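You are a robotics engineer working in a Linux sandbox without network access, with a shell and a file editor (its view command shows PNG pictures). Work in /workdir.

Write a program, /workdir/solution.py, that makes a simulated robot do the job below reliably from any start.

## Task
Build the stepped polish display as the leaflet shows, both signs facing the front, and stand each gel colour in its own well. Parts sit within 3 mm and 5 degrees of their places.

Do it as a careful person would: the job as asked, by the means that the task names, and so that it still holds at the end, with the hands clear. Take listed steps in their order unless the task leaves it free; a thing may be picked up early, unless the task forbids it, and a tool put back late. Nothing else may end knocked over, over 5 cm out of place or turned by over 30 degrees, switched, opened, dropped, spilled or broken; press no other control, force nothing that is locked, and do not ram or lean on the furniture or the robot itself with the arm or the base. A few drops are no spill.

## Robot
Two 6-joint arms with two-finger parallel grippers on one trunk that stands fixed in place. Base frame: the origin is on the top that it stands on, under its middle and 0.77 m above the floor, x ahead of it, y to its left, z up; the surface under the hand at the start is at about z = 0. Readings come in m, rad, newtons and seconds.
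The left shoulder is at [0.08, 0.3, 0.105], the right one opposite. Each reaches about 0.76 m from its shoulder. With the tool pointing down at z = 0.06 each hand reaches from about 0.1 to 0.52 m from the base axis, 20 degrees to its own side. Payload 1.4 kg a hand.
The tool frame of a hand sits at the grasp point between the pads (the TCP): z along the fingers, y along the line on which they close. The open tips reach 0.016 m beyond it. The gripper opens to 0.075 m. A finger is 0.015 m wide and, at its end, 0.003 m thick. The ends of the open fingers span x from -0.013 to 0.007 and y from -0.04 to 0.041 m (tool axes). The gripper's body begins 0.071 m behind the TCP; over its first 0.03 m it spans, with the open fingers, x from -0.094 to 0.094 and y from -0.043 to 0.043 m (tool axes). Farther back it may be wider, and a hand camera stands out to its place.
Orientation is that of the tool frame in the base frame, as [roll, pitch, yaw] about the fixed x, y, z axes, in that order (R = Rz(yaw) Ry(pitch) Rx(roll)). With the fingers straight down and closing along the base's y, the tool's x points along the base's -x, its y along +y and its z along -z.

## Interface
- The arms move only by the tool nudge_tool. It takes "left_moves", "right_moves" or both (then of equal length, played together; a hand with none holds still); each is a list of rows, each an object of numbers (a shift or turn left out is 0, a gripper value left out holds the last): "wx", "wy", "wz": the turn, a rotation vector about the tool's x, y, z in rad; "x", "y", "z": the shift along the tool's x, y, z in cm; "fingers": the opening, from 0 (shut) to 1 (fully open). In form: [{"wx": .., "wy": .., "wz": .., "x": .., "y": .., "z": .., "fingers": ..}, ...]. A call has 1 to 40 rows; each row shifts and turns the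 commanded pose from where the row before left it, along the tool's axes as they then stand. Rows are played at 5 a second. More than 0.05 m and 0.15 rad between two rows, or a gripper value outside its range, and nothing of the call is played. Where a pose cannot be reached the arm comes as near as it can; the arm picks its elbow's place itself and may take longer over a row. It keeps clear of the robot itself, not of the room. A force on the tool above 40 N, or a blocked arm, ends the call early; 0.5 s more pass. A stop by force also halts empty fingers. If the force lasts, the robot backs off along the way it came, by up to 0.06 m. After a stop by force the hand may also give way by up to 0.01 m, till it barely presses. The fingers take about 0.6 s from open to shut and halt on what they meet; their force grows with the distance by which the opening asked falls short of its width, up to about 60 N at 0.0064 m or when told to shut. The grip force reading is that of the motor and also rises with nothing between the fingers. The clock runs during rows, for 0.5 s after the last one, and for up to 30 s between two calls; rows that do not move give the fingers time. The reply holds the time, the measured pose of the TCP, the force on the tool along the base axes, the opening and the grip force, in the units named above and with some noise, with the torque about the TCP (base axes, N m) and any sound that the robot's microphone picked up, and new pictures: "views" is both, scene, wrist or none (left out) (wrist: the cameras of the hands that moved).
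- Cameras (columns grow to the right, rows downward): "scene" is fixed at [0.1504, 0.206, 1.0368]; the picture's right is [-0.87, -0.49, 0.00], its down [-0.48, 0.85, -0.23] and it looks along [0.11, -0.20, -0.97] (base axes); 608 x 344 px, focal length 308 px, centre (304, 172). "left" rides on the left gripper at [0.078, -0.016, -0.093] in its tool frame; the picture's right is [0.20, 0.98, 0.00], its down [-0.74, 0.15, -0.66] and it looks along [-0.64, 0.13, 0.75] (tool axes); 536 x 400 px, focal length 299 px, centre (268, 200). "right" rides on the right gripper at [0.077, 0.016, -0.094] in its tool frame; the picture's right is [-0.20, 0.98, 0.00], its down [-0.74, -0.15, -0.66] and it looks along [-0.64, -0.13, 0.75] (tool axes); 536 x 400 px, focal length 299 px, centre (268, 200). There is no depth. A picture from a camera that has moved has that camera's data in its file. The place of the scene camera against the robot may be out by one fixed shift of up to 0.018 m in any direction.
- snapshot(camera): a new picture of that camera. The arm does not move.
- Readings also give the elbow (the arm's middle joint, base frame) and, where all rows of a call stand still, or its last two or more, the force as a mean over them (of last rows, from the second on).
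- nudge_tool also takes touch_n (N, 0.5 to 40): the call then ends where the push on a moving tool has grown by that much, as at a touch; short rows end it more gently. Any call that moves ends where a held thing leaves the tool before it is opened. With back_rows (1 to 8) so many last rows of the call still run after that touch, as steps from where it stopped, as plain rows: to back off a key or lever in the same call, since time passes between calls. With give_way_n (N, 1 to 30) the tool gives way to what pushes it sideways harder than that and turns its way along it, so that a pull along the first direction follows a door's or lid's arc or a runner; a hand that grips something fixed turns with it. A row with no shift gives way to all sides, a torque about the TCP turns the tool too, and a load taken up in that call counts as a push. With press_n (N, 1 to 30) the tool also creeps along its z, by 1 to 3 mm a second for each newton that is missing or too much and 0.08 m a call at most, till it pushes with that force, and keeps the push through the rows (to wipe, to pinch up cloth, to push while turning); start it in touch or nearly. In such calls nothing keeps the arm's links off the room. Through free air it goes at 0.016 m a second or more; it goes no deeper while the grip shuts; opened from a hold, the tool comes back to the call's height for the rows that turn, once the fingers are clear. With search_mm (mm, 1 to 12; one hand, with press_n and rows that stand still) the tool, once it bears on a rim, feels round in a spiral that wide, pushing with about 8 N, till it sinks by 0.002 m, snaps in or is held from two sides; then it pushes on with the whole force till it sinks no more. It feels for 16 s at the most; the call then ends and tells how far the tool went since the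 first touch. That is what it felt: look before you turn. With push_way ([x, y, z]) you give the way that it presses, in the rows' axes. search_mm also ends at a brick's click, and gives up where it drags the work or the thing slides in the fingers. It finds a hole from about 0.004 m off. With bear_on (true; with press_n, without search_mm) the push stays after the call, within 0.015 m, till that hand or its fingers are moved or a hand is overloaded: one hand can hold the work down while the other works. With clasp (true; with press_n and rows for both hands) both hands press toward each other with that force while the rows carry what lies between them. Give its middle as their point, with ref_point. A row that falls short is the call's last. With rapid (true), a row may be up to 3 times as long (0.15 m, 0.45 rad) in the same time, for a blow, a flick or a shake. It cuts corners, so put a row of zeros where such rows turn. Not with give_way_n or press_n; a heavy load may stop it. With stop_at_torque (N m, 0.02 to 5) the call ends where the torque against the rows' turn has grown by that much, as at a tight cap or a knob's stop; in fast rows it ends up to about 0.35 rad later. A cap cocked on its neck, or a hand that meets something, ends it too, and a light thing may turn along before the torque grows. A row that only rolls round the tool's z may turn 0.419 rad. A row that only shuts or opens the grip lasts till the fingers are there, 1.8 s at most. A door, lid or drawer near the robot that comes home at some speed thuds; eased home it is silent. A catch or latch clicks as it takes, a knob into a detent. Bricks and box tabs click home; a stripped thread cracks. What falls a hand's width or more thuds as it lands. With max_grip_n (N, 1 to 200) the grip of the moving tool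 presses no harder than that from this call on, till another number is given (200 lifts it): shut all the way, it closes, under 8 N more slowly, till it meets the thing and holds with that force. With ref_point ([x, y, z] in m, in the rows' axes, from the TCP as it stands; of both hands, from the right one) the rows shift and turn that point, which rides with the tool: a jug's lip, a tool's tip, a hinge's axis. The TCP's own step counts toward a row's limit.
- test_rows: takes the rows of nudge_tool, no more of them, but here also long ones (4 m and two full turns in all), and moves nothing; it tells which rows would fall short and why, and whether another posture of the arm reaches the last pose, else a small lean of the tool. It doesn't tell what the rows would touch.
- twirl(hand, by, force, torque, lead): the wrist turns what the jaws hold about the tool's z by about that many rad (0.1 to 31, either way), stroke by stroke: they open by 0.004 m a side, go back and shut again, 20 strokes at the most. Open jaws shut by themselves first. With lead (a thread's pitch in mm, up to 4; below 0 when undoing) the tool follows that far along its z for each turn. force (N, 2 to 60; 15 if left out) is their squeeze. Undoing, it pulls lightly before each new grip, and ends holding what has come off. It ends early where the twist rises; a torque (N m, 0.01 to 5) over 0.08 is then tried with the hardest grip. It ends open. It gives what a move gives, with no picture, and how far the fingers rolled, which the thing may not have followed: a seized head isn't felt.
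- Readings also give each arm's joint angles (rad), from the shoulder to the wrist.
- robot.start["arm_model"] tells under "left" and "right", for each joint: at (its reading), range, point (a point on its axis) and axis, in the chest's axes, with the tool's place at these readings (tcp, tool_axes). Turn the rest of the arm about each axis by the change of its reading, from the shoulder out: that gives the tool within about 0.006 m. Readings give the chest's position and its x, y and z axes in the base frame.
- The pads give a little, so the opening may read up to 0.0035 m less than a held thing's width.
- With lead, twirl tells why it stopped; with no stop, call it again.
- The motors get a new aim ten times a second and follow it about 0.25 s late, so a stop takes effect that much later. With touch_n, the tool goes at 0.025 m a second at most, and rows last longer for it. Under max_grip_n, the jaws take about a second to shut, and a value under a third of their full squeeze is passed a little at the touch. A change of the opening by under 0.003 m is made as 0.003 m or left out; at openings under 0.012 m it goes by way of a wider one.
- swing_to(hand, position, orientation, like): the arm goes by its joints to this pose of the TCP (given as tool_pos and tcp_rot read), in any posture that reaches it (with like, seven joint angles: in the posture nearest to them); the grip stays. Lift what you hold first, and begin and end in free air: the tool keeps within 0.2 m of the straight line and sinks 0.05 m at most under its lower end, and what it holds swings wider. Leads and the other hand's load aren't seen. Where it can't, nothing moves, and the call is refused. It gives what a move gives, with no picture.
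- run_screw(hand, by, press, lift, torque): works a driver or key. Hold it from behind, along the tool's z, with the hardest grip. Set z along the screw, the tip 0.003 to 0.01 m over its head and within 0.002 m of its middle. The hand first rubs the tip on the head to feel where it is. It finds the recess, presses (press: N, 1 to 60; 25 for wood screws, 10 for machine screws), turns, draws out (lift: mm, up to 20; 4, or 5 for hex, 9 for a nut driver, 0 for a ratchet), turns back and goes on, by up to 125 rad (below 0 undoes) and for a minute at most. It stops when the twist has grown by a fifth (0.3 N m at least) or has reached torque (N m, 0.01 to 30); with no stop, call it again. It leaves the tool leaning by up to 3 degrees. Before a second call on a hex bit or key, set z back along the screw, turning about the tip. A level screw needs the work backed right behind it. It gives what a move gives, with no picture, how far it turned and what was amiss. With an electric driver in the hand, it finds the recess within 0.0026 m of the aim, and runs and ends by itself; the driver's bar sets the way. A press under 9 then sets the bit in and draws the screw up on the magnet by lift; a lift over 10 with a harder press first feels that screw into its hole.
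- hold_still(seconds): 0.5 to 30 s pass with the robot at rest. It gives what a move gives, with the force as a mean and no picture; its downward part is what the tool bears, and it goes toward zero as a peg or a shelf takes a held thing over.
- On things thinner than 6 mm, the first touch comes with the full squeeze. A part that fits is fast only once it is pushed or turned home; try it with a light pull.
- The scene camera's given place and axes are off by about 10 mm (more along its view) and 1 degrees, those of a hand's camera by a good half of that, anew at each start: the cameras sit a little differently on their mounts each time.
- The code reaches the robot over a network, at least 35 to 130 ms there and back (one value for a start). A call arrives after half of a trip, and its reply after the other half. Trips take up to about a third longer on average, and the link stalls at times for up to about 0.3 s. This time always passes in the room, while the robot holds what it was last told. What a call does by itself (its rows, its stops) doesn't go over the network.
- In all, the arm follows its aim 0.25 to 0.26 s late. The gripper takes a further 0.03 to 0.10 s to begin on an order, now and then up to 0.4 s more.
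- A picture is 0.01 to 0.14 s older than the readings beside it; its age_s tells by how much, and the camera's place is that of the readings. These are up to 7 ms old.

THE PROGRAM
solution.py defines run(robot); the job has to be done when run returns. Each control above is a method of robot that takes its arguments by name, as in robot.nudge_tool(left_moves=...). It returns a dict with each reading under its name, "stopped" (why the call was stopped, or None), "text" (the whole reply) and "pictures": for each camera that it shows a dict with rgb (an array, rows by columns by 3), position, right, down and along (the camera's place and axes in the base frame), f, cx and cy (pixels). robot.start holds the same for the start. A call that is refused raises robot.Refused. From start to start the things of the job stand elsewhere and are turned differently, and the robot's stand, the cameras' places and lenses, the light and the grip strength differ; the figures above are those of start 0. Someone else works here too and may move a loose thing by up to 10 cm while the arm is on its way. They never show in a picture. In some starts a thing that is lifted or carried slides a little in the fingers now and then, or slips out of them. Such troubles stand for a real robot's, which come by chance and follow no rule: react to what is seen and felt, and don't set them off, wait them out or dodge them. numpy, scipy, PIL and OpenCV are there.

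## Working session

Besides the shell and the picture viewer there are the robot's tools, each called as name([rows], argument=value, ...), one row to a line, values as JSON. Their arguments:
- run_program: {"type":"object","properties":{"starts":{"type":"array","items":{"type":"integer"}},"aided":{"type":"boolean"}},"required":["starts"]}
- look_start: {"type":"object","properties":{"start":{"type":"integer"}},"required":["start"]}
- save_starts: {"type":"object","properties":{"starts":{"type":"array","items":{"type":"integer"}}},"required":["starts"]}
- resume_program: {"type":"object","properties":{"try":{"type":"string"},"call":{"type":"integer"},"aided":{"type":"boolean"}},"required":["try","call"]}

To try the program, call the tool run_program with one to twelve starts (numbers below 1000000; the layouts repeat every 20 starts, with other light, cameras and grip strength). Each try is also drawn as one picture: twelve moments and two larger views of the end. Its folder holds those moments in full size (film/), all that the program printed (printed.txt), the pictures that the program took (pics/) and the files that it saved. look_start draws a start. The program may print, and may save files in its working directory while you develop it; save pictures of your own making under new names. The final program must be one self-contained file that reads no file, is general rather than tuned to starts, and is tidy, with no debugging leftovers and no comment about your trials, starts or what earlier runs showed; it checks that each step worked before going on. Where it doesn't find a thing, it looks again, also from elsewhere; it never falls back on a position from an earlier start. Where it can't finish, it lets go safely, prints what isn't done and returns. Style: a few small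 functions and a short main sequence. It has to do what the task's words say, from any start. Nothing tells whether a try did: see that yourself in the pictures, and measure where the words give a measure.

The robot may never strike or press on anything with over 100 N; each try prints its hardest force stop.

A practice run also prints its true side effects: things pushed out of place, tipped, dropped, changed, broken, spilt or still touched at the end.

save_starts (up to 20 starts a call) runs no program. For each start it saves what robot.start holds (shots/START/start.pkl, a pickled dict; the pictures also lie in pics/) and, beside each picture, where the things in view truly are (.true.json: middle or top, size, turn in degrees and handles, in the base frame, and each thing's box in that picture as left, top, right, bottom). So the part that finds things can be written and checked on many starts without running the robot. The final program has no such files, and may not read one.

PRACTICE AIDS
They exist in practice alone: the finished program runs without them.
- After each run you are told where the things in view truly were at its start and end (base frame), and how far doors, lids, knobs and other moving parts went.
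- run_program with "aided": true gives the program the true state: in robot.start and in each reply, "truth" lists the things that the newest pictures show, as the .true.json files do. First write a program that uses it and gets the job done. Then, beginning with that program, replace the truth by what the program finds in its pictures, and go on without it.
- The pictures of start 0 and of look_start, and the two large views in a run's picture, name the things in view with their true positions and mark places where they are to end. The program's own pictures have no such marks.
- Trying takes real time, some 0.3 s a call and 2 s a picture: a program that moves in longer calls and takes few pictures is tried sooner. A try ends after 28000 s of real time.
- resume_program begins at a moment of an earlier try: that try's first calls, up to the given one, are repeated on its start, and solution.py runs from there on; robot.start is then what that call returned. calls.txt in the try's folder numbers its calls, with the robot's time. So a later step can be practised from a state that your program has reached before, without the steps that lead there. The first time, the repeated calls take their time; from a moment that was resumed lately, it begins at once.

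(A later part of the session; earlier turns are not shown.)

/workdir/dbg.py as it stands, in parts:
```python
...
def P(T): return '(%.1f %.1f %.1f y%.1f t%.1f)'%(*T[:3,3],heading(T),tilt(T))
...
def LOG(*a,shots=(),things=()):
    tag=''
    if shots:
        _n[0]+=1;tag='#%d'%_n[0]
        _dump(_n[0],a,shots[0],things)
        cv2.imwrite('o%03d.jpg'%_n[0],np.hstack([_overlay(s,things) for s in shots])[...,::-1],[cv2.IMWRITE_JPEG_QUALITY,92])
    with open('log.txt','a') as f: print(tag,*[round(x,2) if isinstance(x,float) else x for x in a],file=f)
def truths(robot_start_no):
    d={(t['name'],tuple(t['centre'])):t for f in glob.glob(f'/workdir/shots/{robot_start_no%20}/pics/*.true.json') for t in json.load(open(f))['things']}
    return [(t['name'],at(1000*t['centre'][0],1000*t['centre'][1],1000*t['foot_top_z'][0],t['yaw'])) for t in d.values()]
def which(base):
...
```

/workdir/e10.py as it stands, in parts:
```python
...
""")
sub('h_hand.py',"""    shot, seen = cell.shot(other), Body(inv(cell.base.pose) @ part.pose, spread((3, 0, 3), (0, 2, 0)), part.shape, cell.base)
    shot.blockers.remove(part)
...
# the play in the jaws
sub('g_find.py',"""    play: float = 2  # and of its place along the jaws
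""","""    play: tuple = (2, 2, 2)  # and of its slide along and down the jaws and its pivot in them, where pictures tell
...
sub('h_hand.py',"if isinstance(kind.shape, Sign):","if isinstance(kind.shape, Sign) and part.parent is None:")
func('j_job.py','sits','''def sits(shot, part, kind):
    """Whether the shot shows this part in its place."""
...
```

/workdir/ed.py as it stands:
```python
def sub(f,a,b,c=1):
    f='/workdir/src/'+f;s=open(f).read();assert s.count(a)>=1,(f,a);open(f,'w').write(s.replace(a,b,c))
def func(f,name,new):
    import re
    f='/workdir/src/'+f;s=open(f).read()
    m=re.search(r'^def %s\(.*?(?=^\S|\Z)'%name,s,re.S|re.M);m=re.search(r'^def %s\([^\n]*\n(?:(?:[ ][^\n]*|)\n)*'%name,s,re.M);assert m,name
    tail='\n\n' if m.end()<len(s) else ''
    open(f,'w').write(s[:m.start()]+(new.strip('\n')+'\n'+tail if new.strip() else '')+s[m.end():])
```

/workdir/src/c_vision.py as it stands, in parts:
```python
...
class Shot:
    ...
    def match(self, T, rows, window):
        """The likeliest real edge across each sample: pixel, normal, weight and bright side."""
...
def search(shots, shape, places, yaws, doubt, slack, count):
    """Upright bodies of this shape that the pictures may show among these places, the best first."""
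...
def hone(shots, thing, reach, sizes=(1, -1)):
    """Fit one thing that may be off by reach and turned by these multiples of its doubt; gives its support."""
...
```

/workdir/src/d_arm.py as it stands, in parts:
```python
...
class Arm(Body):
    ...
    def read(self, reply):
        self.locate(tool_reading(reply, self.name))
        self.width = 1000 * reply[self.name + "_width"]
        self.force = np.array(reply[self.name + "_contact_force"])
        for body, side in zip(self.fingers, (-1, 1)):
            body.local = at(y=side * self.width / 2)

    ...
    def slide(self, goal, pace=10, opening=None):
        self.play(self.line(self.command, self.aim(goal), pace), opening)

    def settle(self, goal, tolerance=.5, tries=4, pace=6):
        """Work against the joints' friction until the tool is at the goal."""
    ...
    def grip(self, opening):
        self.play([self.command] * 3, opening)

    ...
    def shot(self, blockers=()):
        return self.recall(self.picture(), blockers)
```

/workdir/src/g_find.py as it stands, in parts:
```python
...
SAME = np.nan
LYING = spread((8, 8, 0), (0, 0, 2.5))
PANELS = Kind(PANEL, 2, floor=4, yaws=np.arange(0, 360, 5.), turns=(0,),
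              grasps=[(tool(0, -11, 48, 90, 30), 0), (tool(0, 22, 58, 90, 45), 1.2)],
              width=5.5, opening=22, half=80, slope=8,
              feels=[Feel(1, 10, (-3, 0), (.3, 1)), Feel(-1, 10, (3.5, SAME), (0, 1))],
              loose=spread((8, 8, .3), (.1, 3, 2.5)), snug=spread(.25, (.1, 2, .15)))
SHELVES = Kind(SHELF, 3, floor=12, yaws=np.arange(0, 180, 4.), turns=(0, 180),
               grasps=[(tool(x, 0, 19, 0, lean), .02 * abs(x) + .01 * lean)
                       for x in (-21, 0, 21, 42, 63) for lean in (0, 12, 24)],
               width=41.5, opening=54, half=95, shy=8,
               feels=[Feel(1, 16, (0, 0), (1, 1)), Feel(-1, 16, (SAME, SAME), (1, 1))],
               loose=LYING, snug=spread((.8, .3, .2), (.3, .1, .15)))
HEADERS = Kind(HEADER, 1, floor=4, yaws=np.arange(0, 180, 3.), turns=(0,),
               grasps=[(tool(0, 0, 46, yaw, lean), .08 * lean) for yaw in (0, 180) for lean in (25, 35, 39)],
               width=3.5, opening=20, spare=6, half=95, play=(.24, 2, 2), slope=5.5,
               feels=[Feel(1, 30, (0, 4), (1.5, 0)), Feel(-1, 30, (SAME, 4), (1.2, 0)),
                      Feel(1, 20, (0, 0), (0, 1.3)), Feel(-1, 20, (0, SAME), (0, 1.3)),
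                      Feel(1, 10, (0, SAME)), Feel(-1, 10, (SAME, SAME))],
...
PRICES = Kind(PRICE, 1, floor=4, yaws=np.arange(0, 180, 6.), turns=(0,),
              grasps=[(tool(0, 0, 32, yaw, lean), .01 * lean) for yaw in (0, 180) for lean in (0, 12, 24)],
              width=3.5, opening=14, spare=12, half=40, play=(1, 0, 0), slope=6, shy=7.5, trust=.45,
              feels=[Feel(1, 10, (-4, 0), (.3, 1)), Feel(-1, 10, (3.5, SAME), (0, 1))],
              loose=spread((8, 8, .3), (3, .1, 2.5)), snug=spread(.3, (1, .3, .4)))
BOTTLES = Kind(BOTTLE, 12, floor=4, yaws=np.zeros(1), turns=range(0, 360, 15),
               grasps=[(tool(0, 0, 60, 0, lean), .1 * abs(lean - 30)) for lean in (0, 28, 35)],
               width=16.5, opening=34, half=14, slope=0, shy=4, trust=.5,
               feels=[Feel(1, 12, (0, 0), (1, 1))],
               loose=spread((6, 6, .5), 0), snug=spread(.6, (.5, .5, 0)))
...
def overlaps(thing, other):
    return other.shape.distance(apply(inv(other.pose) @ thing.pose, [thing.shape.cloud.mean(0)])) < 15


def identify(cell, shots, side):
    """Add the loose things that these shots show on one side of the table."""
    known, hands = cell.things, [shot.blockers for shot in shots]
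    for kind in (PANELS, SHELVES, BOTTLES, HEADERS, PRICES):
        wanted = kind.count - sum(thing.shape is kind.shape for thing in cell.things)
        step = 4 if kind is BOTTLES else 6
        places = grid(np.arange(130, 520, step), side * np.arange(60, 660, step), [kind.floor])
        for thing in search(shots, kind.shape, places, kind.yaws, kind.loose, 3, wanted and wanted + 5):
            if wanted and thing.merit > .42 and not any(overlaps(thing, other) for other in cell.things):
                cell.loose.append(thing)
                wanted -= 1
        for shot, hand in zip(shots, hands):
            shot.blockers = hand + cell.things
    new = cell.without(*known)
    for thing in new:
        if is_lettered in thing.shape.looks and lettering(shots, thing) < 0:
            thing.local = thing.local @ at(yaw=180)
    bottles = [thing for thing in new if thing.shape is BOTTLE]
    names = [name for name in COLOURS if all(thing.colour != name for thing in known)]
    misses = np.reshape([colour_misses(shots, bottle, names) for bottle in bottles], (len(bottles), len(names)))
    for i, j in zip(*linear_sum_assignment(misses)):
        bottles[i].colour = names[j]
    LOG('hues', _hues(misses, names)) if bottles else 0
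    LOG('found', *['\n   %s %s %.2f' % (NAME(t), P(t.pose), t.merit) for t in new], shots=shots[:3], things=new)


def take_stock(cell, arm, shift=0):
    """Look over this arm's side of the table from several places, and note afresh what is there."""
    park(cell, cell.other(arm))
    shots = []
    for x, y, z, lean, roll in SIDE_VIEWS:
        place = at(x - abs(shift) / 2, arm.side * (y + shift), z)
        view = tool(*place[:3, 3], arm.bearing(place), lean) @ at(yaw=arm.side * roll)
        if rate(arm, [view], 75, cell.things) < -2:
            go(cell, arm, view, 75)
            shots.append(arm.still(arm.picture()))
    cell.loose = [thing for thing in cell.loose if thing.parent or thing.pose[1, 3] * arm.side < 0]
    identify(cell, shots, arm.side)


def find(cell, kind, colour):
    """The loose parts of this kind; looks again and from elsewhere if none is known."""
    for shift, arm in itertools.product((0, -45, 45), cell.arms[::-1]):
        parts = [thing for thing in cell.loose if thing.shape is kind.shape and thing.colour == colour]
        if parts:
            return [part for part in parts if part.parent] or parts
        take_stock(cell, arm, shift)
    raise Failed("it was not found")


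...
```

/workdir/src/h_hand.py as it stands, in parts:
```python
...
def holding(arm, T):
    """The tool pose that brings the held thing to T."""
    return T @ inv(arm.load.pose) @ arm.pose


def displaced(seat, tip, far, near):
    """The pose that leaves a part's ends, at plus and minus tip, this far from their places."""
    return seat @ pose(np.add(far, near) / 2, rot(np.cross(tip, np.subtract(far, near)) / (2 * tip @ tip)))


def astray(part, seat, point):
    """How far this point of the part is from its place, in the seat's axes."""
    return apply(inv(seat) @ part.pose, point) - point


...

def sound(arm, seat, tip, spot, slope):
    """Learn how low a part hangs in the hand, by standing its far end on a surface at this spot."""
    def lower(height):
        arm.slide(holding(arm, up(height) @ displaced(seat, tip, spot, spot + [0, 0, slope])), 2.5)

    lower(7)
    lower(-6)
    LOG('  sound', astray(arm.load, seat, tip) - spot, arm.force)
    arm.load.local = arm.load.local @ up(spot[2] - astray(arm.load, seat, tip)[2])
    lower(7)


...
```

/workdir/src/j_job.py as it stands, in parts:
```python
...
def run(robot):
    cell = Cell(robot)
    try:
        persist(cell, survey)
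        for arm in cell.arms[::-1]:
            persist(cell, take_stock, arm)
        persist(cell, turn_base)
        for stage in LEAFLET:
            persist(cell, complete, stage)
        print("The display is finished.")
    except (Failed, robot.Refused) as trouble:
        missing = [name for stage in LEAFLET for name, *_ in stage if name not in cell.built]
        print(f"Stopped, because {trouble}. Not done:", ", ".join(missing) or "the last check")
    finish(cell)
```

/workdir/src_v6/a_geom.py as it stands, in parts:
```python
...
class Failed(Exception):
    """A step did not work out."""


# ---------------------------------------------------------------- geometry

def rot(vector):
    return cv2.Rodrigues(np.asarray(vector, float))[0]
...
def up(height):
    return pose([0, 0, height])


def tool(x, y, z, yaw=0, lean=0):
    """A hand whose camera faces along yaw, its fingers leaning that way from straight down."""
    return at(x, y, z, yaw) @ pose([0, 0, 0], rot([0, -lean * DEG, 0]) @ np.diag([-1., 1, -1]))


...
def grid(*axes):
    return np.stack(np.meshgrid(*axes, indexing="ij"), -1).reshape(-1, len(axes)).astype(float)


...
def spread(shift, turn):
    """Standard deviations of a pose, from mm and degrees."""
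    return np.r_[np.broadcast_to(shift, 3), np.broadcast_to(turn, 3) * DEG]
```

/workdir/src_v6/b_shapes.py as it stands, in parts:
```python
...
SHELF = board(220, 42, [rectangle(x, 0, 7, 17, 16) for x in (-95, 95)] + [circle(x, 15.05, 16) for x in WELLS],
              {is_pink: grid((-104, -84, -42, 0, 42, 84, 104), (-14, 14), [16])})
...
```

```bash
cd /workdir && python3 - <<'E'
import re,glob,collections
n=collections.Counter()
for r in sorted(glob.glob('runs/03[4-9]*')+glob.glob('runs/04*')):
    try: L=open(r+'/log.txt').read().split('\n')
    except Exception: continue
    name='base'
    for l in L:
        if '=====' in l: name=l[7:]
        k='panel' if 'panel' in name else 'shelf' if 'shelf' in name else name if name in('base','header sign','price sign') else 'bottle'
        if l.startswith(' take'): n[k]+=1
        if re.match(r'#\d+ held',l):
            v=[float(x) for x in re.findall(r'-?\d+\.\d*',l)]
            if len(v)>=7 and (v[3]<-4.5 or abs(v[5])>6) and v[0]>.7 and 'sign' not in name: print(r[5:],name,l.strip())
print(n)
E
cat runs/046_start21/calls.txt | sed -n '95,125p' | cut -c1-200
```

```text
034_start5 red #193 held 0.75 190 [ 6.32  0.17  3.98  0.11  6.24 -0.01]
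037_start6 back shelf #103 held 0.97 232 [ 1.51 -0.1  -4.81  0.01  0.84 -0.02]
037_start8 back shelf #43 held 0.97 229 [-0.61  0.05 -5.59  0.04  1.69  0.19]
039_start6 base #40 held 0.91 145 [ 1.01 -0.04 -6.93 -0.2  -0.24  0.12]
039_start6 base #49 held 0.92 145 [-0.06 -0.03 -7.3  -0.24 -3.38  0.12]
039_start6 base #58 held 0.84 92 [  2.05   0.04 -13.46   0.    -2.94   0.11]
039_start6 base #162 held 0.86 91 [ -0.52   0.05 -14.42   0.01   0.29  -0.1 ]
039_start6 base #263 held 0.84 127 [ -0.08   0.07 -12.04   0.06   0.45  -0.01]
040_start4 pink #142 held 0.91 179 [ -0.77   0.17 -11.21   0.31  -0.08   0.  ]
040_start4 orange #159 held 0.92 162 [-0.63  0.09 -8.07  0.01  1.48 -0.  ]
040_start5 right side panel #18 held 0.79 109 [  6.72   0.03 -18.09   0.04  -0.38   0.05]
040_start5 teal #116 held 0.89 179 [  0.4    0.27 -19.05   0.31   4.07  -0.  ]
041_start12 middle shelf #36 held 0.95 203 [ 1.29 -0.01 -5.25  0.04  1.23  0.07]
044_start16 green #141 held 0.87 166 [-0.39  0.12 -6.49  0.07  3.31  0.  ]
044_start17 red #153 held 0.87 172 [-0.61  0.15 -5.27  0.22  1.1  -0.01]
044_start19 teal #144 held 0.86 182 [ -0.05   0.1  -12.66   0.12   2.08  -0.  ]
045_start28 front shelf #56 held 0.99 191 [ -1.43   0.07 -11.77   0.03   0.29  -0.08]
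045_start31 white #96 held 0.9 125 [-1.79  0.05 -4.59 -0.05  2.84  0.  ]
Counter({'bottle': 329, 'base': 219, 'shelf': 130, 'panel': 116, 'header sign': 40, 'price sign': 34})
95 177.0 s nudge_tool
96 178.4 s nudge_tool
97 180.0 s nudge_tool
98 180.1 s snapshot
99 180.2 s snapshot
100 185.6 s nudge_tool
101 185.7 s test_rows
102 189.8 s nudge_tool
103 189.9 s snapshot
104 189.9 s snapshot
105 191.7 s nudge_tool
106 191.8 s snapshot
107 191.9 s snapshot
108 193.1 s nudge_tool
109 193.9 s nudge_tool
110 195.3 s nudge_tool
111 196.7 s nudge_tool
112 197.7 s nudge_tool
113 198.9 s nudge_tool
114 200.1 s nudge_tool
115 200.9 s nudge_tool
116 202.4 s nudge_tool
117 203.8 s nudge_tool
118 205.2 s nudge_tool
119 206.6 s nudge_tool
120 208.0 s nudge_tool
121 209.4 s nudge_tool
122 210.2 s nudge_tool
123 213.6 s nudge_tool
124 214.4 s nudge_tool
125 215.6 s nudge_tool
```

```bash
cd /workdir && python3 - <<'E'
import cv2,numpy as np
a=cv2.imread('start0/pics/000_scene.png');b=cv2.imread('start0/pics/000_left.png')
cv2.imwrite('v/a.png',np.vstack([cv2.resize(a,(1216,688),interpolation=cv2.INTER_CUBIC),cv2.copyMakeBorder(cv2.resize(b,None,fx=1.5,fy=1.5),0,0,0,1216-804,0)]))
E
grep -n -A8 "===== front shelf" runs/045_start26/log.txt | cut -c1-150; cat mo.py
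```

```text
75: ===== front shelf
76- chose left -1.73 (173.5 365.5 31.0 y-85.1 t180.0)
77-#22 reach (175.5 344.7 12.0 y95.1 t0.0) 0.99 209
78-#23 reach (176.0 344.9 12.0 y95.0 t0.0) 0.99 214
79-   over [ -0.11   0.38 -15.17  -0.02   0.03  -0.04]
80-   down [-0.19  0.39  0.34 -0.02  0.03 -0.04]
81- take 41.7 [ 0.19  0.51  0.63 -0.14  0.26  0.02]
82-#24 held 0.93 200 [ 0.37  0.09 -0.16  0.03  0.3   0.22]
83- chose left -2.95 (208.7 13.8 44.6 y89.6 t179.4)
import sys,cv2,numpy as np
run=sys.argv[1];ims=[cv2.imread(f'runs/{run}/o{int(k):03d}.jpg') for k in sys.argv[2:]]
ims=[cv2.putText(im,k,(8,28),0,1,(0,255,255),2) for im,k in zip(ims,sys.argv[2:])]
cols=2 if len(ims)<=4 else 3
if len(ims)>4: ims=[cv2.resize(i,None,fx=.667,fy=.667,interpolation=cv2.INTER_AREA) for i in ims]
while len(ims)%cols: ims.append(0*ims[0])
cv2.imwrite('v/m.png',np.vstack([np.hstack(ims[i:i+cols]) for i in range(0,len(ims),cols)]))
```

View /workdir/v/a.png

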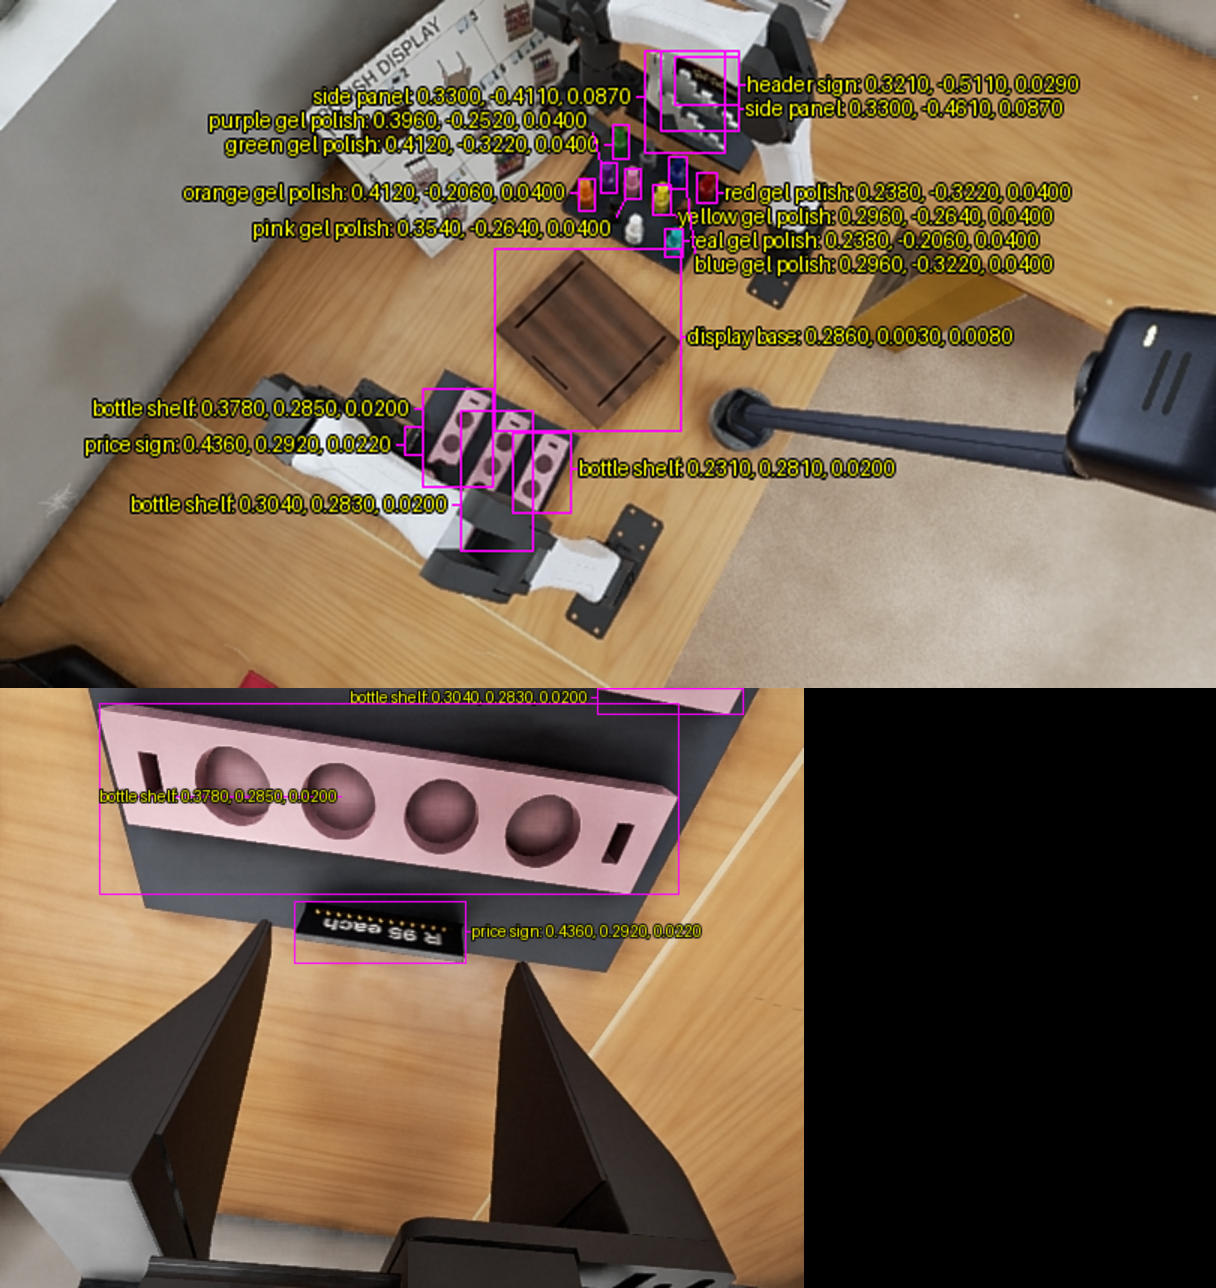

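```bash
cd /workdir && sed -n '200,250p' runs/041_start0/log.txt | cut -c1-170 | grep -v "^   [a-z]* (" ; cat runs/041_start0/printed.txt | tail -3; ls runs/041_start0 | head -20 | tr '\n' ' '
```

```text
   push [ 0.7 -0.4  1.1] [ 0.7  -0.06  0.12] [0.2 1.5 2.9]
#64 free
   sits middle shelf 0.99 246 0.68 [-0.01  0.3   0.11 -0.03 -0.02 -0.19]  
 ===== back shelf
 chose left 2.38 (378.2 285.1 31.0 y94.4 t156.0)
#65 reach (378.9 284.9 12.0 y-85.4 t0.0) 1.0 242
#66 reach (379.0 284.7 12.0 y-85.4 t0.0) 1.0 261
   over [ -5.46   0.3  -13.85  -0.1    0.06   0.  ]
   down [ 0.02 -0.69 -0.49 -0.06  0.06 -0.05]
 take 41.7 [-0.07 -0.3  -0.13 -0.04  0.06 -0.  ]
#67 held 0.97 259 [-0.48 -0.02  0.43 -0.01  0.16 -0.11]
 chose left -2.9 (295.1 -2.3 94.7 y89.9 t156.2)
 TROUBLE left stopped in row 10 (left hand): the held thing left the tool; the commanded pose is now the measured one (244.0 179.0 167.5 y91.1 t159.9) (291.1 -4.9 129.9 y
 FAILED build the left arm did not get there: stopped in row 10 (left hand): the held thing left the tool; the commanded pose is now the measured one
#68 locate (251.4 -2.5 0.0 y-90.5 t0.0) 0.83 329 0.94
#69 found 
   HEADER (317.5 -511.0 3.8 y179.1 t0.8) 0.72
#70 found 
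   SHELF (274.4 230.0 12.0 y92.9 t0.0) 0.94 
   PRICE (436.6 292.9 3.9 y-86.3 t1.1) 0.63
 ===== back shelf
 chose left 0.15 (274.4 230.0 31.0 y92.9 t168.0)
#71 reach (275.0 228.5 12.0 y-87.1 t0.0) 1.0 250
#72 reach (275.1 228.6 12.0 y-87.1 t0.0) 1.0 259
   over [ -2.76  -0.44 -15.1   -0.01  -0.13  -0.13]
   down [-0.58 -0.25 -0.57  0.07  0.22  0.26]
 take 41.7 [-0.72 -0.16 -0.24 -0.06  0.1   0.16]
#73 held 0.97 249 [ 0.12  0.01  0.65 -0.03  0.04  0.12]
 chose left -2.58 (294.5 -3.5 94.8 y89.3 t168.1)
#74 held 0.95 249 [-0.05 -0.   -0.08 -0.01  0.05 -0.02]
#75 align [-2.75 -9.36 33.25 -0.58  0.25 -0.02] [1.0, 0.0, 0.81, 1.0, 0.97, 0.96]
#76 held 0.97 249 [-0.04  0.   -0.03 -0.01  0.01 -0.  ]
#77 align [ 0.13 -1.68 25.4  -0.34  2.14  0.19] [1.0, 0.0, 0.7, 1.0, 0.96, 0.97]
     peck 1 16 [ 1.62 -0.56 -0.57] [0. 0.] [-0.7  0.2 -0.1]
     peck 1 16 [ 1.17 -0.3  -0.64] [-0.31  0.28] [ 0.  -0.4  0.3]
     peck 1 16 [ 0.03 -0.57 -3.01] [ 0.05 -0.59] [-0.2 -0.2 -0.9]
     peck -1 16 [-0.54 -0.63 -4.95] [ 0.03 -0.57] [-0.8 -0.1 -1.6]
   push [ 1.04 -0.84  0.85] [ 1.05 -0.22 -0.08] [ 0.1 -0.7  0.9]
#78 free
calls.txt film film.png log.txt o001.jpg o002.jpg o003.jpg o004.jpg o005.jpg o006.jpg o007.jpg o008.jpg o009.jpg o010.jpg o011.jpg o012.jpg o013.jpg o014.jpg o015.jpg o016.jpg 
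```

```bash
cd /workdir && cat ed.py && cp -r src src_v7 && cat > e11.py <<'E'
from ed import *
func('h_hand.py','sound','''def sound(arm, seat, tip, spot, slope):
    """Learn how low a part hangs in the hand, by standing its far end on a surface at this spot."""
    def over(height):
        return holding(arm, up(height) @ displaced(seat, tip, spot, spot + [0, 0, slope]))

    arm.settle(over(14), .8, 2)
    arm.slide(over(-8), 2.5)
    LOG('  sound', astray(arm.load, seat, tip) - spot, arm.force)
    arm.load.local = arm.load.local @ up(spot[2] - astray(arm.load, seat, tip)[2])
    arm.slide(over(7), 2.5)
''')
sub('g_find.py',"grasps=[(tool(0, -11, 48, 90, 30), 0), (tool(0, 22, 58, 90, 45), 1.2)],",
 "grasps=[(tool(0, -13, 38, 90, 30), 0), (tool(0, -11, 48, 90, 30), .6), (tool(0, 22, 58, 90, 45), 1.2)],")
sub('a_geom.py','''    """A step did not work out."""
''','''    """A step did not work out."""


class Missing(Exception):
    """A part is nowhere to be found."""
''')
sub('g_find.py','''    raise Failed("it was not found")''','''    raise Missing("a part was not found standing anywhere")''')
sub('j_job.py','''    except (Failed, robot.Refused) as trouble:''','''    except (Failed, Missing, robot.Refused) as trouble:''')
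sub('g_find.py','''def identify(cell, shots, side):
    """Add the loose things that these shots show on one side of the table."""
    known, hands = cell.things, [shot.blockers for shot in shots]
    for kind in (PANELS, SHELVES, BOTTLES, HEADERS, PRICES):
        wanted = kind.count - sum(thing.shape is kind.shape for thing in cell.things)
        step = 4 if kind is BOTTLES else 6
        places = grid(np.arange(130, 520, step), side * np.arange(60, 660, step), [kind.floor])
        for thing in search(shots, kind.shape, places, kind.yaws, kind.loose, 3, wanted and wanted + 5):
            if wanted and thing.merit > .42 and not any(overlaps(thing, other) for other in cell.things):
''','''def candidates(shots, kind, side, wanted, anywhere):
    """What may be parts of this kind on one side of the table, the best first; a shelf may also lie aslant."""
    step = 4 if kind is BOTTLES else 6
    places = grid(np.arange(130, 520, step), side * np.arange(60, 660, step), [kind.floor])
    found = search(shots, kind.shape, places, kind.yaws, kind.loose, 3, wanted + 5)
    if anywhere and kind is SHELVES and sum(thing.support > .85 for thing in found) < wanted:
        places = grid(np.arange(100, 520, 8), side * np.arange(-80, 560, 8), np.arange(0, 110, 12))
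        for thing in search(shots, SHELF, places, np.arange(0, 180, 6.), FALLEN, 5, wanted + 8):
            thing.merit = hone(shots, thing, 8, (1, -1, 2, -2)) - .15
            found.append(thing)
    return sorted(found, key=lambda thing: -thing.merit)


def identify(cell, shots, side, anywhere):
    """Add the loose things that these shots show on one side of the table."""
    known, hands = cell.things, [shot.blockers for shot in shots]
    for kind in (PANELS, SHELVES, BOTTLES, HEADERS, PRICES):
        wanted = kind.count - sum(thing.shape is kind.shape for thing in cell.things)
        for thing in candidates(shots, kind, side, wanted, anywhere) if wanted else ():
            if wanted and thing.merit > .42 and not any(overlaps(thing, other) for other in cell.things):
''')
sub('g_find.py','''LYING = spread((8, 8, 0), (0, 0, 2.5))
''','''LYING, FALLEN = spread((8, 8, 0), (0, 0, 2.5)), spread((8, 8, 6), (8, 5, 2.5))
''')
sub('g_find.py','''    identify(cell, shots, arm.side)
''','''    identify(cell, shots, arm.side, bool(cell.built))
''')
E
python3 e11.py && cat > ex20.py <<'E'

import random
_go=go;_dropped=set();_rng=random.Random()
def go(cell,arm,goal,opening=None):
    k=len(cell.built)
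    if arm.load and arm.load.shape is SHELF and k not in _dropped:
        _dropped.add(k)
        play=arm.play
        def cut(path,opening=None):
            n=max(2,int(len(path)*_rng.uniform(.4,.98)))
            arm.play=play
            rows=arm.rows(path[:n]);rows[-2]['fingers']=.68
            arm.read(arm.robot.nudge_tool(**{arm.name+'_moves':rows[:40]}));arm.command=path[:n][:40][-1]
            LOG('DROP',P(arm.load.pose))
            arm.grip(55);arm.play([up(30)@arm.command]*1);arm.grip(0)
            raise Failed('dropped')
        arm.play=cut
    return _go(cell,arm,goal,opening)
_recover=recover
def recover(cell):
    _recover(cell)
    t=cell.left.robot.snapshot(camera='scene').get('truth')
    t=t['things'] if isinstance(t,dict) else t
    LOG('TRUTH',[(x['centre'],x['yaw'],x.get('foot_top_z')) for x in t or [] if 'shelf' in x['name']])
LEAFLET=LEAFLET[:2]
E
./build.sh ex20.py
```

```text
def sub(f,a,b,c=1):
    f='/workdir/src/'+f;s=open(f).read();assert s.count(a)>=1,(f,a);open(f,'w').write(s.replace(a,b,c))
def func(f,name,new):
    import re
    f='/workdir/src/'+f;s=open(f).read()
    m=re.search(r'^def %s\(.*?(?=^\S|\Z)'%name,s,re.S|re.M);m=re.search(r'^def %s\([^\n]*\n(?:(?:[ ][^\n]*|)\n)*'%name,s,re.M);assert m,name
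    tail='\n\n' if m.end()<len(s) else ''
    open(f,'w').write(s[:m.start()]+(new.strip('\n')+'\n'+tail if new.strip() else '')+s[m.end():])
```

run_program(starts=[0,1,2,3,4,5], aided=true)

```text
start 0: the program ran to its end; ended at 712 s after 448 calls; force stops 0; side effects: none; picture: runs/047_start0/film.png
truly, at the start (base frame, m): display base middle [0.286, 0.003, 0.008], turned 167.0 degrees; header sign middle [0.321, -0.511, 0.029], turned 179.0 degrees; price sign middle [0.436, 0.292, 0.022], turned -86.0 degrees; bottle shelf middle [0.231, 0.281, 0.02], turned -85.0 degrees; bottle shelf middle [0.304, 0.283, 0.02], turned -87.0 degrees; bottle shelf middle [0.378, 0.285, 0.02], turned -85.0 degrees; side panel middle [0.33, -0.461, 0.087], turned -91.0 degrees; side panel middle [0.33, -0.411, 0.087], turned -91.0 degrees; pink gel polish middle [0.354, -0.264, 0.04], turned -90.0 degrees; red gel polish middle [0.238, -0.322, 0.04], turned -90.0 degrees; orange gel polish middle [0.412, -0.206, 0.04], turned -90.0 degrees; yellow gel polish middle [0.296, -0.264, 0.04], turned -90.0 degrees; green gel polish middle [0.412, -0.322, 0.04], turned -90.0 degrees; teal gel polish middle [0.238, -0.206, 0.04], turned -90.0 degrees; blue gel polish middle [0.296, -0.322, 0.04], turned -90.0 degrees; purple gel polish middle [0.396, -0.252, 0.04], turned 88.0 degrees
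truly, at the end (base frame, m): display base middle [0.255, -0.003, 0.008], turned -90.0 degrees; header sign middle [0.321, -0.51, 0.029], turned 179.0 degrees; price sign middle [0.436, 0.292, 0.022], turned -86.0 degrees; bottle shelf middle [0.212, 0.187, 0.036], turned -96.0 degrees; bottle shelf middle [0.305, 0.284, 0.031], turned -88.0 degrees; bottle shelf middle [0.378, 0.285, 0.02], turned -86.0 degrees; side panel middle [0.362, 0.331, 0.033], turned 3.0 degrees; side panel middle [0.264, 0.095, 0.089], turned -90.0 degrees; pink gel polish middle [0.354, -0.264, 0.04], turned -90.0 degrees; red gel polish middle [0.238, -0.322, 0.04], turned -90.0 degrees; orange gel polish middle [0.412, -0.206, 0.04], turned -90.0 degrees; yellow gel polish middle [0.296, -0.264, 0.04], turned -90.0 degrees; green gel polish middle [0.412, -0.322, 0.04], turned -90.0 degrees; teal gel polish middle [0.238, -0.206, 0.04], turned -90.0 degrees; blue gel polish middle [0.296, -0.322, 0.04], turned -90.0 degrees; purple gel polish middle [0.396, -0.252, 0.04], turned 88.0 degrees
Stopped, because the base was not found. Not done: front shelf, middle shelf, back shelf

start 1: the program ran to its end; ended at 2106 s after 892 calls; force stops 0; side effects: none; picture: runs/047_start1/film.png
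truly, at the start (base frame, m): display base middle [0.22, -0.035, 0.008], turned 84.0 degrees; header sign middle [0.239, -0.575, 0.029], turned -165.0 degrees; price sign middle [0.38, 0.257, 0.022], turned -89.0 degrees; bottle shelf middle [0.175, 0.255, 0.02], turned -88.0 degrees; bottle shelf middle [0.248, 0.253, 0.02], turned -90.0 degrees; bottle shelf middle [0.321, 0.252, 0.02], turned -88.0 degrees; side panel middle [0.233, -0.524, 0.087], turned -75.0 degrees; side panel middle [0.22, -0.476, 0.087], turned -75.0 degrees; pink gel polish middle [0.307, -0.307, 0.04], turned -88.0 degrees; red gel polish middle [0.193, -0.37, 0.04], turned -88.0 degrees; orange gel polish middle [0.363, -0.247, 0.04], turned -88.0 degrees; yellow gel polish middle [0.249, -0.31, 0.04], turned -88.0 degrees; green gel polish middle [0.36, -0.375, 0.04], turned -15.0 degrees; teal gel polish middle [0.189, -0.254, 0.04], turned -88.0 degrees; blue gel polish middle [0.251, -0.368, 0.04], turned -88.0 degrees; purple gel polish middle [0.365, -0.305, 0.04], turned -88.0 degrees
truly, at the end (base frame, m): display base middle [0.253, -0.04, 0.008], turned -90.0 degrees; header sign middle [0.239, -0.575, 0.029], turned -165.0 degrees; price sign middle [0.379, 0.257, 0.022], turned -89.0 degrees; bottle shelf middle [0.231, 0.02, 0.075], turned -100.0 degrees; bottle shelf middle [0.204, -0.04, 0.034], turned -90.0 degrees; bottle shelf middle [0.251, -0.04, 0.059], turned -90.0 degrees; side panel middle [0.261, -0.135, 0.089], turned -90.0 degrees; side panel middle [0.261, 0.056, 0.089], turned -90.0 degrees; pink gel polish middle [0.307, -0.307, 0.04], turned -88.0 degrees; red gel polish middle [0.193, -0.37, 0.04], turned -88.0 degrees; orange gel polish middle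 [0.363, -0.247, 0.04], turned -88.0 degrees; yellow gel polish middle [0.249, -0.31, 0.04], turned -88.0 degrees; green gel polish middle [0.36, -0.375, 0.04], turned -15.0 degrees; teal gel polish middle [0.189, -0.254, 0.04], turned -88.0 degrees; blue gel polish middle [0.251, -0.368, 0.04], turned -88.0 degrees; purple gel polish middle [0.365, -0.305, 0.04], turned -88.0 degrees
Stopped, because a part was not found standing anywhere. Not done: back shelf

start 2: the program ran to its end; ended at 1406 s after 661 calls; force stops 0; side effects: none; picture: runs/047_start2/film.png
truly, at the start (base frame, m): display base middle [0.289, 0.034, 0.008], turned -88.0 degrees; header sign middle [0.237, -0.473, 0.029], turned 179.0 degrees; price sign middle [0.379, 0.34, 0.022], turned -94.0 degrees; bottle shelf middle [0.175, 0.358, 0.02], turned -93.0 degrees; bottle shelf middle [0.248, 0.35, 0.02], turned -95.0 degrees; bottle shelf middle [0.32, 0.341, 0.02], turned -94.0 degrees; side panel middle [0.245, -0.423, 0.087], turned -91.0 degrees; side panel middle [0.246, -0.373, 0.087], turned -91.0 degrees; pink gel polish middle [0.304, -0.214, 0.04], turned -90.0 degrees; red gel polish middle [0.188, -0.272, 0.04], turned -90.0 degrees; orange gel polish middle [0.377, -0.16, 0.04], turned 147.0 degrees; yellow gel polish middle [0.246, -0.214, 0.04], turned -90.0 degrees; green gel polish middle [0.362, -0.272, 0.04], turned -90.0 degrees; teal gel polish middle [0.188, -0.156, 0.04], turned -90.0 degrees; blue gel polish middle [0.246, -0.272, 0.04], turned -90.0 degrees; purple gel polish middle [0.362, -0.214, 0.04], turned -90.0 degrees
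truly, at the end (base frame, m): display base middle [0.256, 0.034, 0.008], turned -90.0 degrees; header sign middle [0.236, -0.473, 0.029], turned 179.0 degrees; price sign middle [0.379, 0.34, 0.022], turned -94.0 degrees; bottle shelf middle [0.097, 0.054, 0.008], turned 91.0 degrees; bottle shelf middle [0.207, 0.034, 0.034], turned 90.0 degrees; bottle shelf middle [0.194, 0.121, 0.05], turned 93.0 degrees; side panel middle [0.265, 0.129, 0.089], turned -90.0 degrees; side panel middle [0.263, -0.061, 0.089], turned -90.0 degrees; pink gel polish middle [0.304, -0.214, 0.04], turned -90.0 degrees; red gel polish middle [0.188, -0.272, 0.04], turned -90.0 degrees; orange gel polish middle [0.377, -0.16, 0.04], turned 147.0 degrees; yellow gel polish middle [0.246, -0.214, 0.04], turned -90.0 degrees; green gel polish middle [0.362, -0.272, 0.04], turned -90.0 degrees; teal gel polish middle [0.188, -0.156, 0.04], turned -90.0 degrees; blue gel polish middle [0.246, -0.272, 0.04], turned -90.0 degrees; purple gel polish middle [0.362, -0.214, 0.04], turned -90.0 degrees
Stopped, because a part was not found standing anywhere. Not done: middle shelf, back shelf

start 3: the program ran to its end; ended at 1349 s after 700 calls; force stops 0; side effects: none; picture: runs/047_start3/film.png
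truly, at the start (base frame, m): display base middle [0.302, -0.006, 0.008], turned -4.0 degrees; header sign middle [0.308, -0.518, 0.029], turned -173.0 degrees; price sign middle [0.43, 0.25, 0.022], turned -89.0 degrees; bottle shelf middle [0.225, 0.25, 0.02], turned -88.0 degrees; bottle shelf middle [0.298, 0.248, 0.02], turned -90.0 degrees; bottle shelf middle [0.371, 0.246, 0.02], turned -89.0 degrees; side panel middle [0.31, -0.468, 0.087], turned -83.0 degrees; side panel middle [0.304, -0.418, 0.087], turned -83.0 degrees; pink gel polish middle [0.354, -0.264, 0.04], turned -90.0 degrees; red gel polish middle [0.238, -0.322, 0.04], turned -90.0 degrees; orange gel polish middle [0.412, -0.206, 0.04], turned -90.0 degrees; yellow gel polish middle [0.296, -0.264, 0.04], turned -90.0 degrees; green gel polish middle [0.412, -0.322, 0.04], turned -90.0 degrees; teal gel polish middle [0.238, -0.206, 0.04], turned -90.0 degrees; blue gel polish middle [0.296, -0.322, 0.04], turned -90.0 degrees; purple gel polish middle [0.412, -0.264, 0.04], turned -90.0 degrees
truly, at the end (base frame, m): display base middle [0.253, -0.021, 0.008], turned -90.0 degrees; header sign middle [0.308, -0.518, 0.029], turned -173.0 degrees; price sign middle [0.43, 0.25, 0.022], turned -89.0 degrees; bottle shelf middle [0.25, -0.021, 0.059], turned -90.0 degrees; bottle shelf middle [0.205, -0.021, 0.034], turned -90.0 degrees; bottle shelf middle [0.117, 0.013, 0.008], turned -87.0 degrees; side panel middle [0.262, -0.115, 0.089], turned -90.0 degrees; side panel middle [0.26, 0.074, 0.089], turned -90.0 degrees; pink gel polish middle [0.354, -0.264, 0.04], turned -90.0 degrees; red gel polish middle [0.238, -0.322, 0.04], turned -90.0 degrees; orange gel polish middle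 [0.412, -0.206, 0.04], turned -90.0 degrees; yellow gel polish middle [0.296, -0.264, 0.04], turned -90.0 degrees; green gel polish middle [0.412, -0.322, 0.04], turned -90.0 degrees; teal gel polish middle [0.238, -0.206, 0.04], turned -90.0 degrees; blue gel polish middle [0.296, -0.322, 0.04], turned -90.0 degrees; purple gel polish middle [0.412, -0.264, 0.04], turned -90.0 degrees
Stopped, because no grasp fits. Not done: back shelf

start 4: the program ran to its end; ended at 1497 s after 748 calls; force stops 0; side effects: none; picture: runs/047_start4/film.png
truly, at the start (base frame, m): display base middle [0.252, -0.009, 0.008], turned -162.0 degrees; header sign middle [0.335, -0.5, 0.029], turned 179.0 degrees; price sign middle [0.43, 0.291, 0.022], turned -88.0 degrees; bottle shelf middle [0.225, 0.287, 0.02], turned -87.0 degrees; bottle shelf middle [0.298, 0.286, 0.02], turned -89.0 degrees; bottle shelf middle [0.365, 0.349, 0.02], turned -89.0 degrees; side panel middle [0.344, -0.45, 0.087], turned -91.0 degrees; side panel middle [0.345, -0.4, 0.087], turned -91.0 degrees; pink gel polish middle [0.354, -0.264, 0.04], turned -90.0 degrees; red gel polish middle [0.238, -0.322, 0.04], turned -90.0 degrees; orange gel polish middle [0.412, -0.206, 0.04], turned -90.0 degrees; yellow gel polish middle [0.296, -0.264, 0.04], turned -90.0 degrees; green gel polish middle [0.412, -0.322, 0.04], turned -90.0 degrees; teal gel polish middle [0.25, -0.198, 0.04], turned 158.0 degrees; blue gel polish middle [0.296, -0.322, 0.04], turned -90.0 degrees; purple gel polish middle [0.412, -0.264, 0.04], turned -90.0 degrees
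truly, at the end (base frame, m): display base middle [0.273, 0.0, 0.008], turned -96.0 degrees; header sign middle [0.335, -0.499, 0.029], turned 179.0 degrees; price sign middle [0.43, 0.291, 0.022], turned -88.0 degrees; bottle shelf middle [0.129, 0.033, 0.008], turned -103.0 degrees; bottle shelf middle [0.224, 0.004, 0.034], turned -96.0 degrees; bottle shelf middle [0.27, 0.0, 0.059], turned 84.0 degrees; side panel middle [0.271, -0.096, 0.089], turned -96.0 degrees; side panel middle [0.291, 0.094, 0.089], turned -96.0 degrees; pink gel polish middle [0.354, -0.264, 0.04], turned -90.0 degrees; red gel polish middle [0.238, -0.322, 0.04], turned -90.0 degrees; orange gel polish middle [0.412, -0.206, 0.04], turned -90.0 degrees; yellow gel polish middle [0.296, -0.264, 0.04], turned -90.0 degrees; green gel polish middle [0.412, -0.322, 0.04], turned -90.0 degrees; teal gel polish middle [0.25, -0.198, 0.04], turned 158.0 degrees; blue gel polish middle [0.296, -0.322, 0.04], turned -90.0 degrees; purple gel polish middle [0.412, -0.264, 0.04], turned -90.0 degrees
Stopped, because dropped. Not done: back shelf

start 5: the program ran to its end; ended at 1555 s after 728 calls; force stops 0; side effects: none; picture: runs/047_start5/film.png
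truly, at the start (base frame, m): display base middle [0.358, 0.002, 0.008], turned -93.0 degrees; header sign middle [0.31, -0.511, 0.029], turned 179.0 degrees; price sign middle [0.435, 0.281, 0.022], turned -90.0 degrees; bottle shelf middle [0.222, 0.32, 0.02], turned 97.0 degrees; bottle shelf middle [0.303, 0.281, 0.02], turned -91.0 degrees; bottle shelf middle [0.376, 0.278, 0.02], turned -90.0 degrees; side panel middle [0.319, -0.461, 0.087], turned -91.0 degrees; side panel middle [0.321, -0.411, 0.087], turned -91.0 degrees; pink gel polish middle [0.354, -0.264, 0.04], turned -90.0 degrees; red gel polish middle [0.238, -0.322, 0.04], turned -90.0 degrees; orange gel polish middle [0.412, -0.206, 0.04], turned -90.0 degrees; yellow gel polish middle [0.296, -0.264, 0.04], turned -90.0 degrees; green gel polish middle [0.412, -0.322, 0.04], turned -90.0 degrees; teal gel polish middle [0.238, -0.206, 0.04], turned -90.0 degrees; blue gel polish middle [0.296, -0.322, 0.04], turned -90.0 degrees; purple gel polish middle [0.412, -0.264, 0.04], turned -90.0 degrees
truly, at the end (base frame, m): display base middle [0.255, -0.01, 0.008], turned -90.0 degrees; header sign middle [0.31, -0.511, 0.029], turned 179.0 degrees; price sign middle [0.435, 0.281, 0.022], turned -90.0 degrees; bottle shelf middle [0.113, 0.108, 0.008], turned 88.0 degrees; bottle shelf middle [0.207, -0.01, 0.034], turned -90.0 degrees; bottle shelf middle [0.253, -0.01, 0.059], turned -90.0 degrees; side panel middle [0.263, 0.086, 0.089], turned -90.0 degrees; side panel middle [0.264, -0.105, 0.089], turned -90.0 degrees; pink gel polish middle [0.354, -0.264, 0.04], turned -90.0 degrees; red gel polish middle [0.238, -0.322, 0.04], turned -90.0 degrees; orange gel polish middle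 [0.412, -0.206, 0.04], turned -90.0 degrees; yellow gel polish middle [0.296, -0.264, 0.04], turned -90.0 degrees; green gel polish middle [0.412, -0.322, 0.04], turned -90.0 degrees; teal gel polish middle [0.238, -0.206, 0.04], turned -90.0 degrees; blue gel polish middle [0.296, -0.322, 0.04], turned -90.0 degrees; purple gel polish middle [0.412, -0.264, 0.04], turned -90.0 degrees
Stopped, because no grasp fits. Not done: back shelf
```

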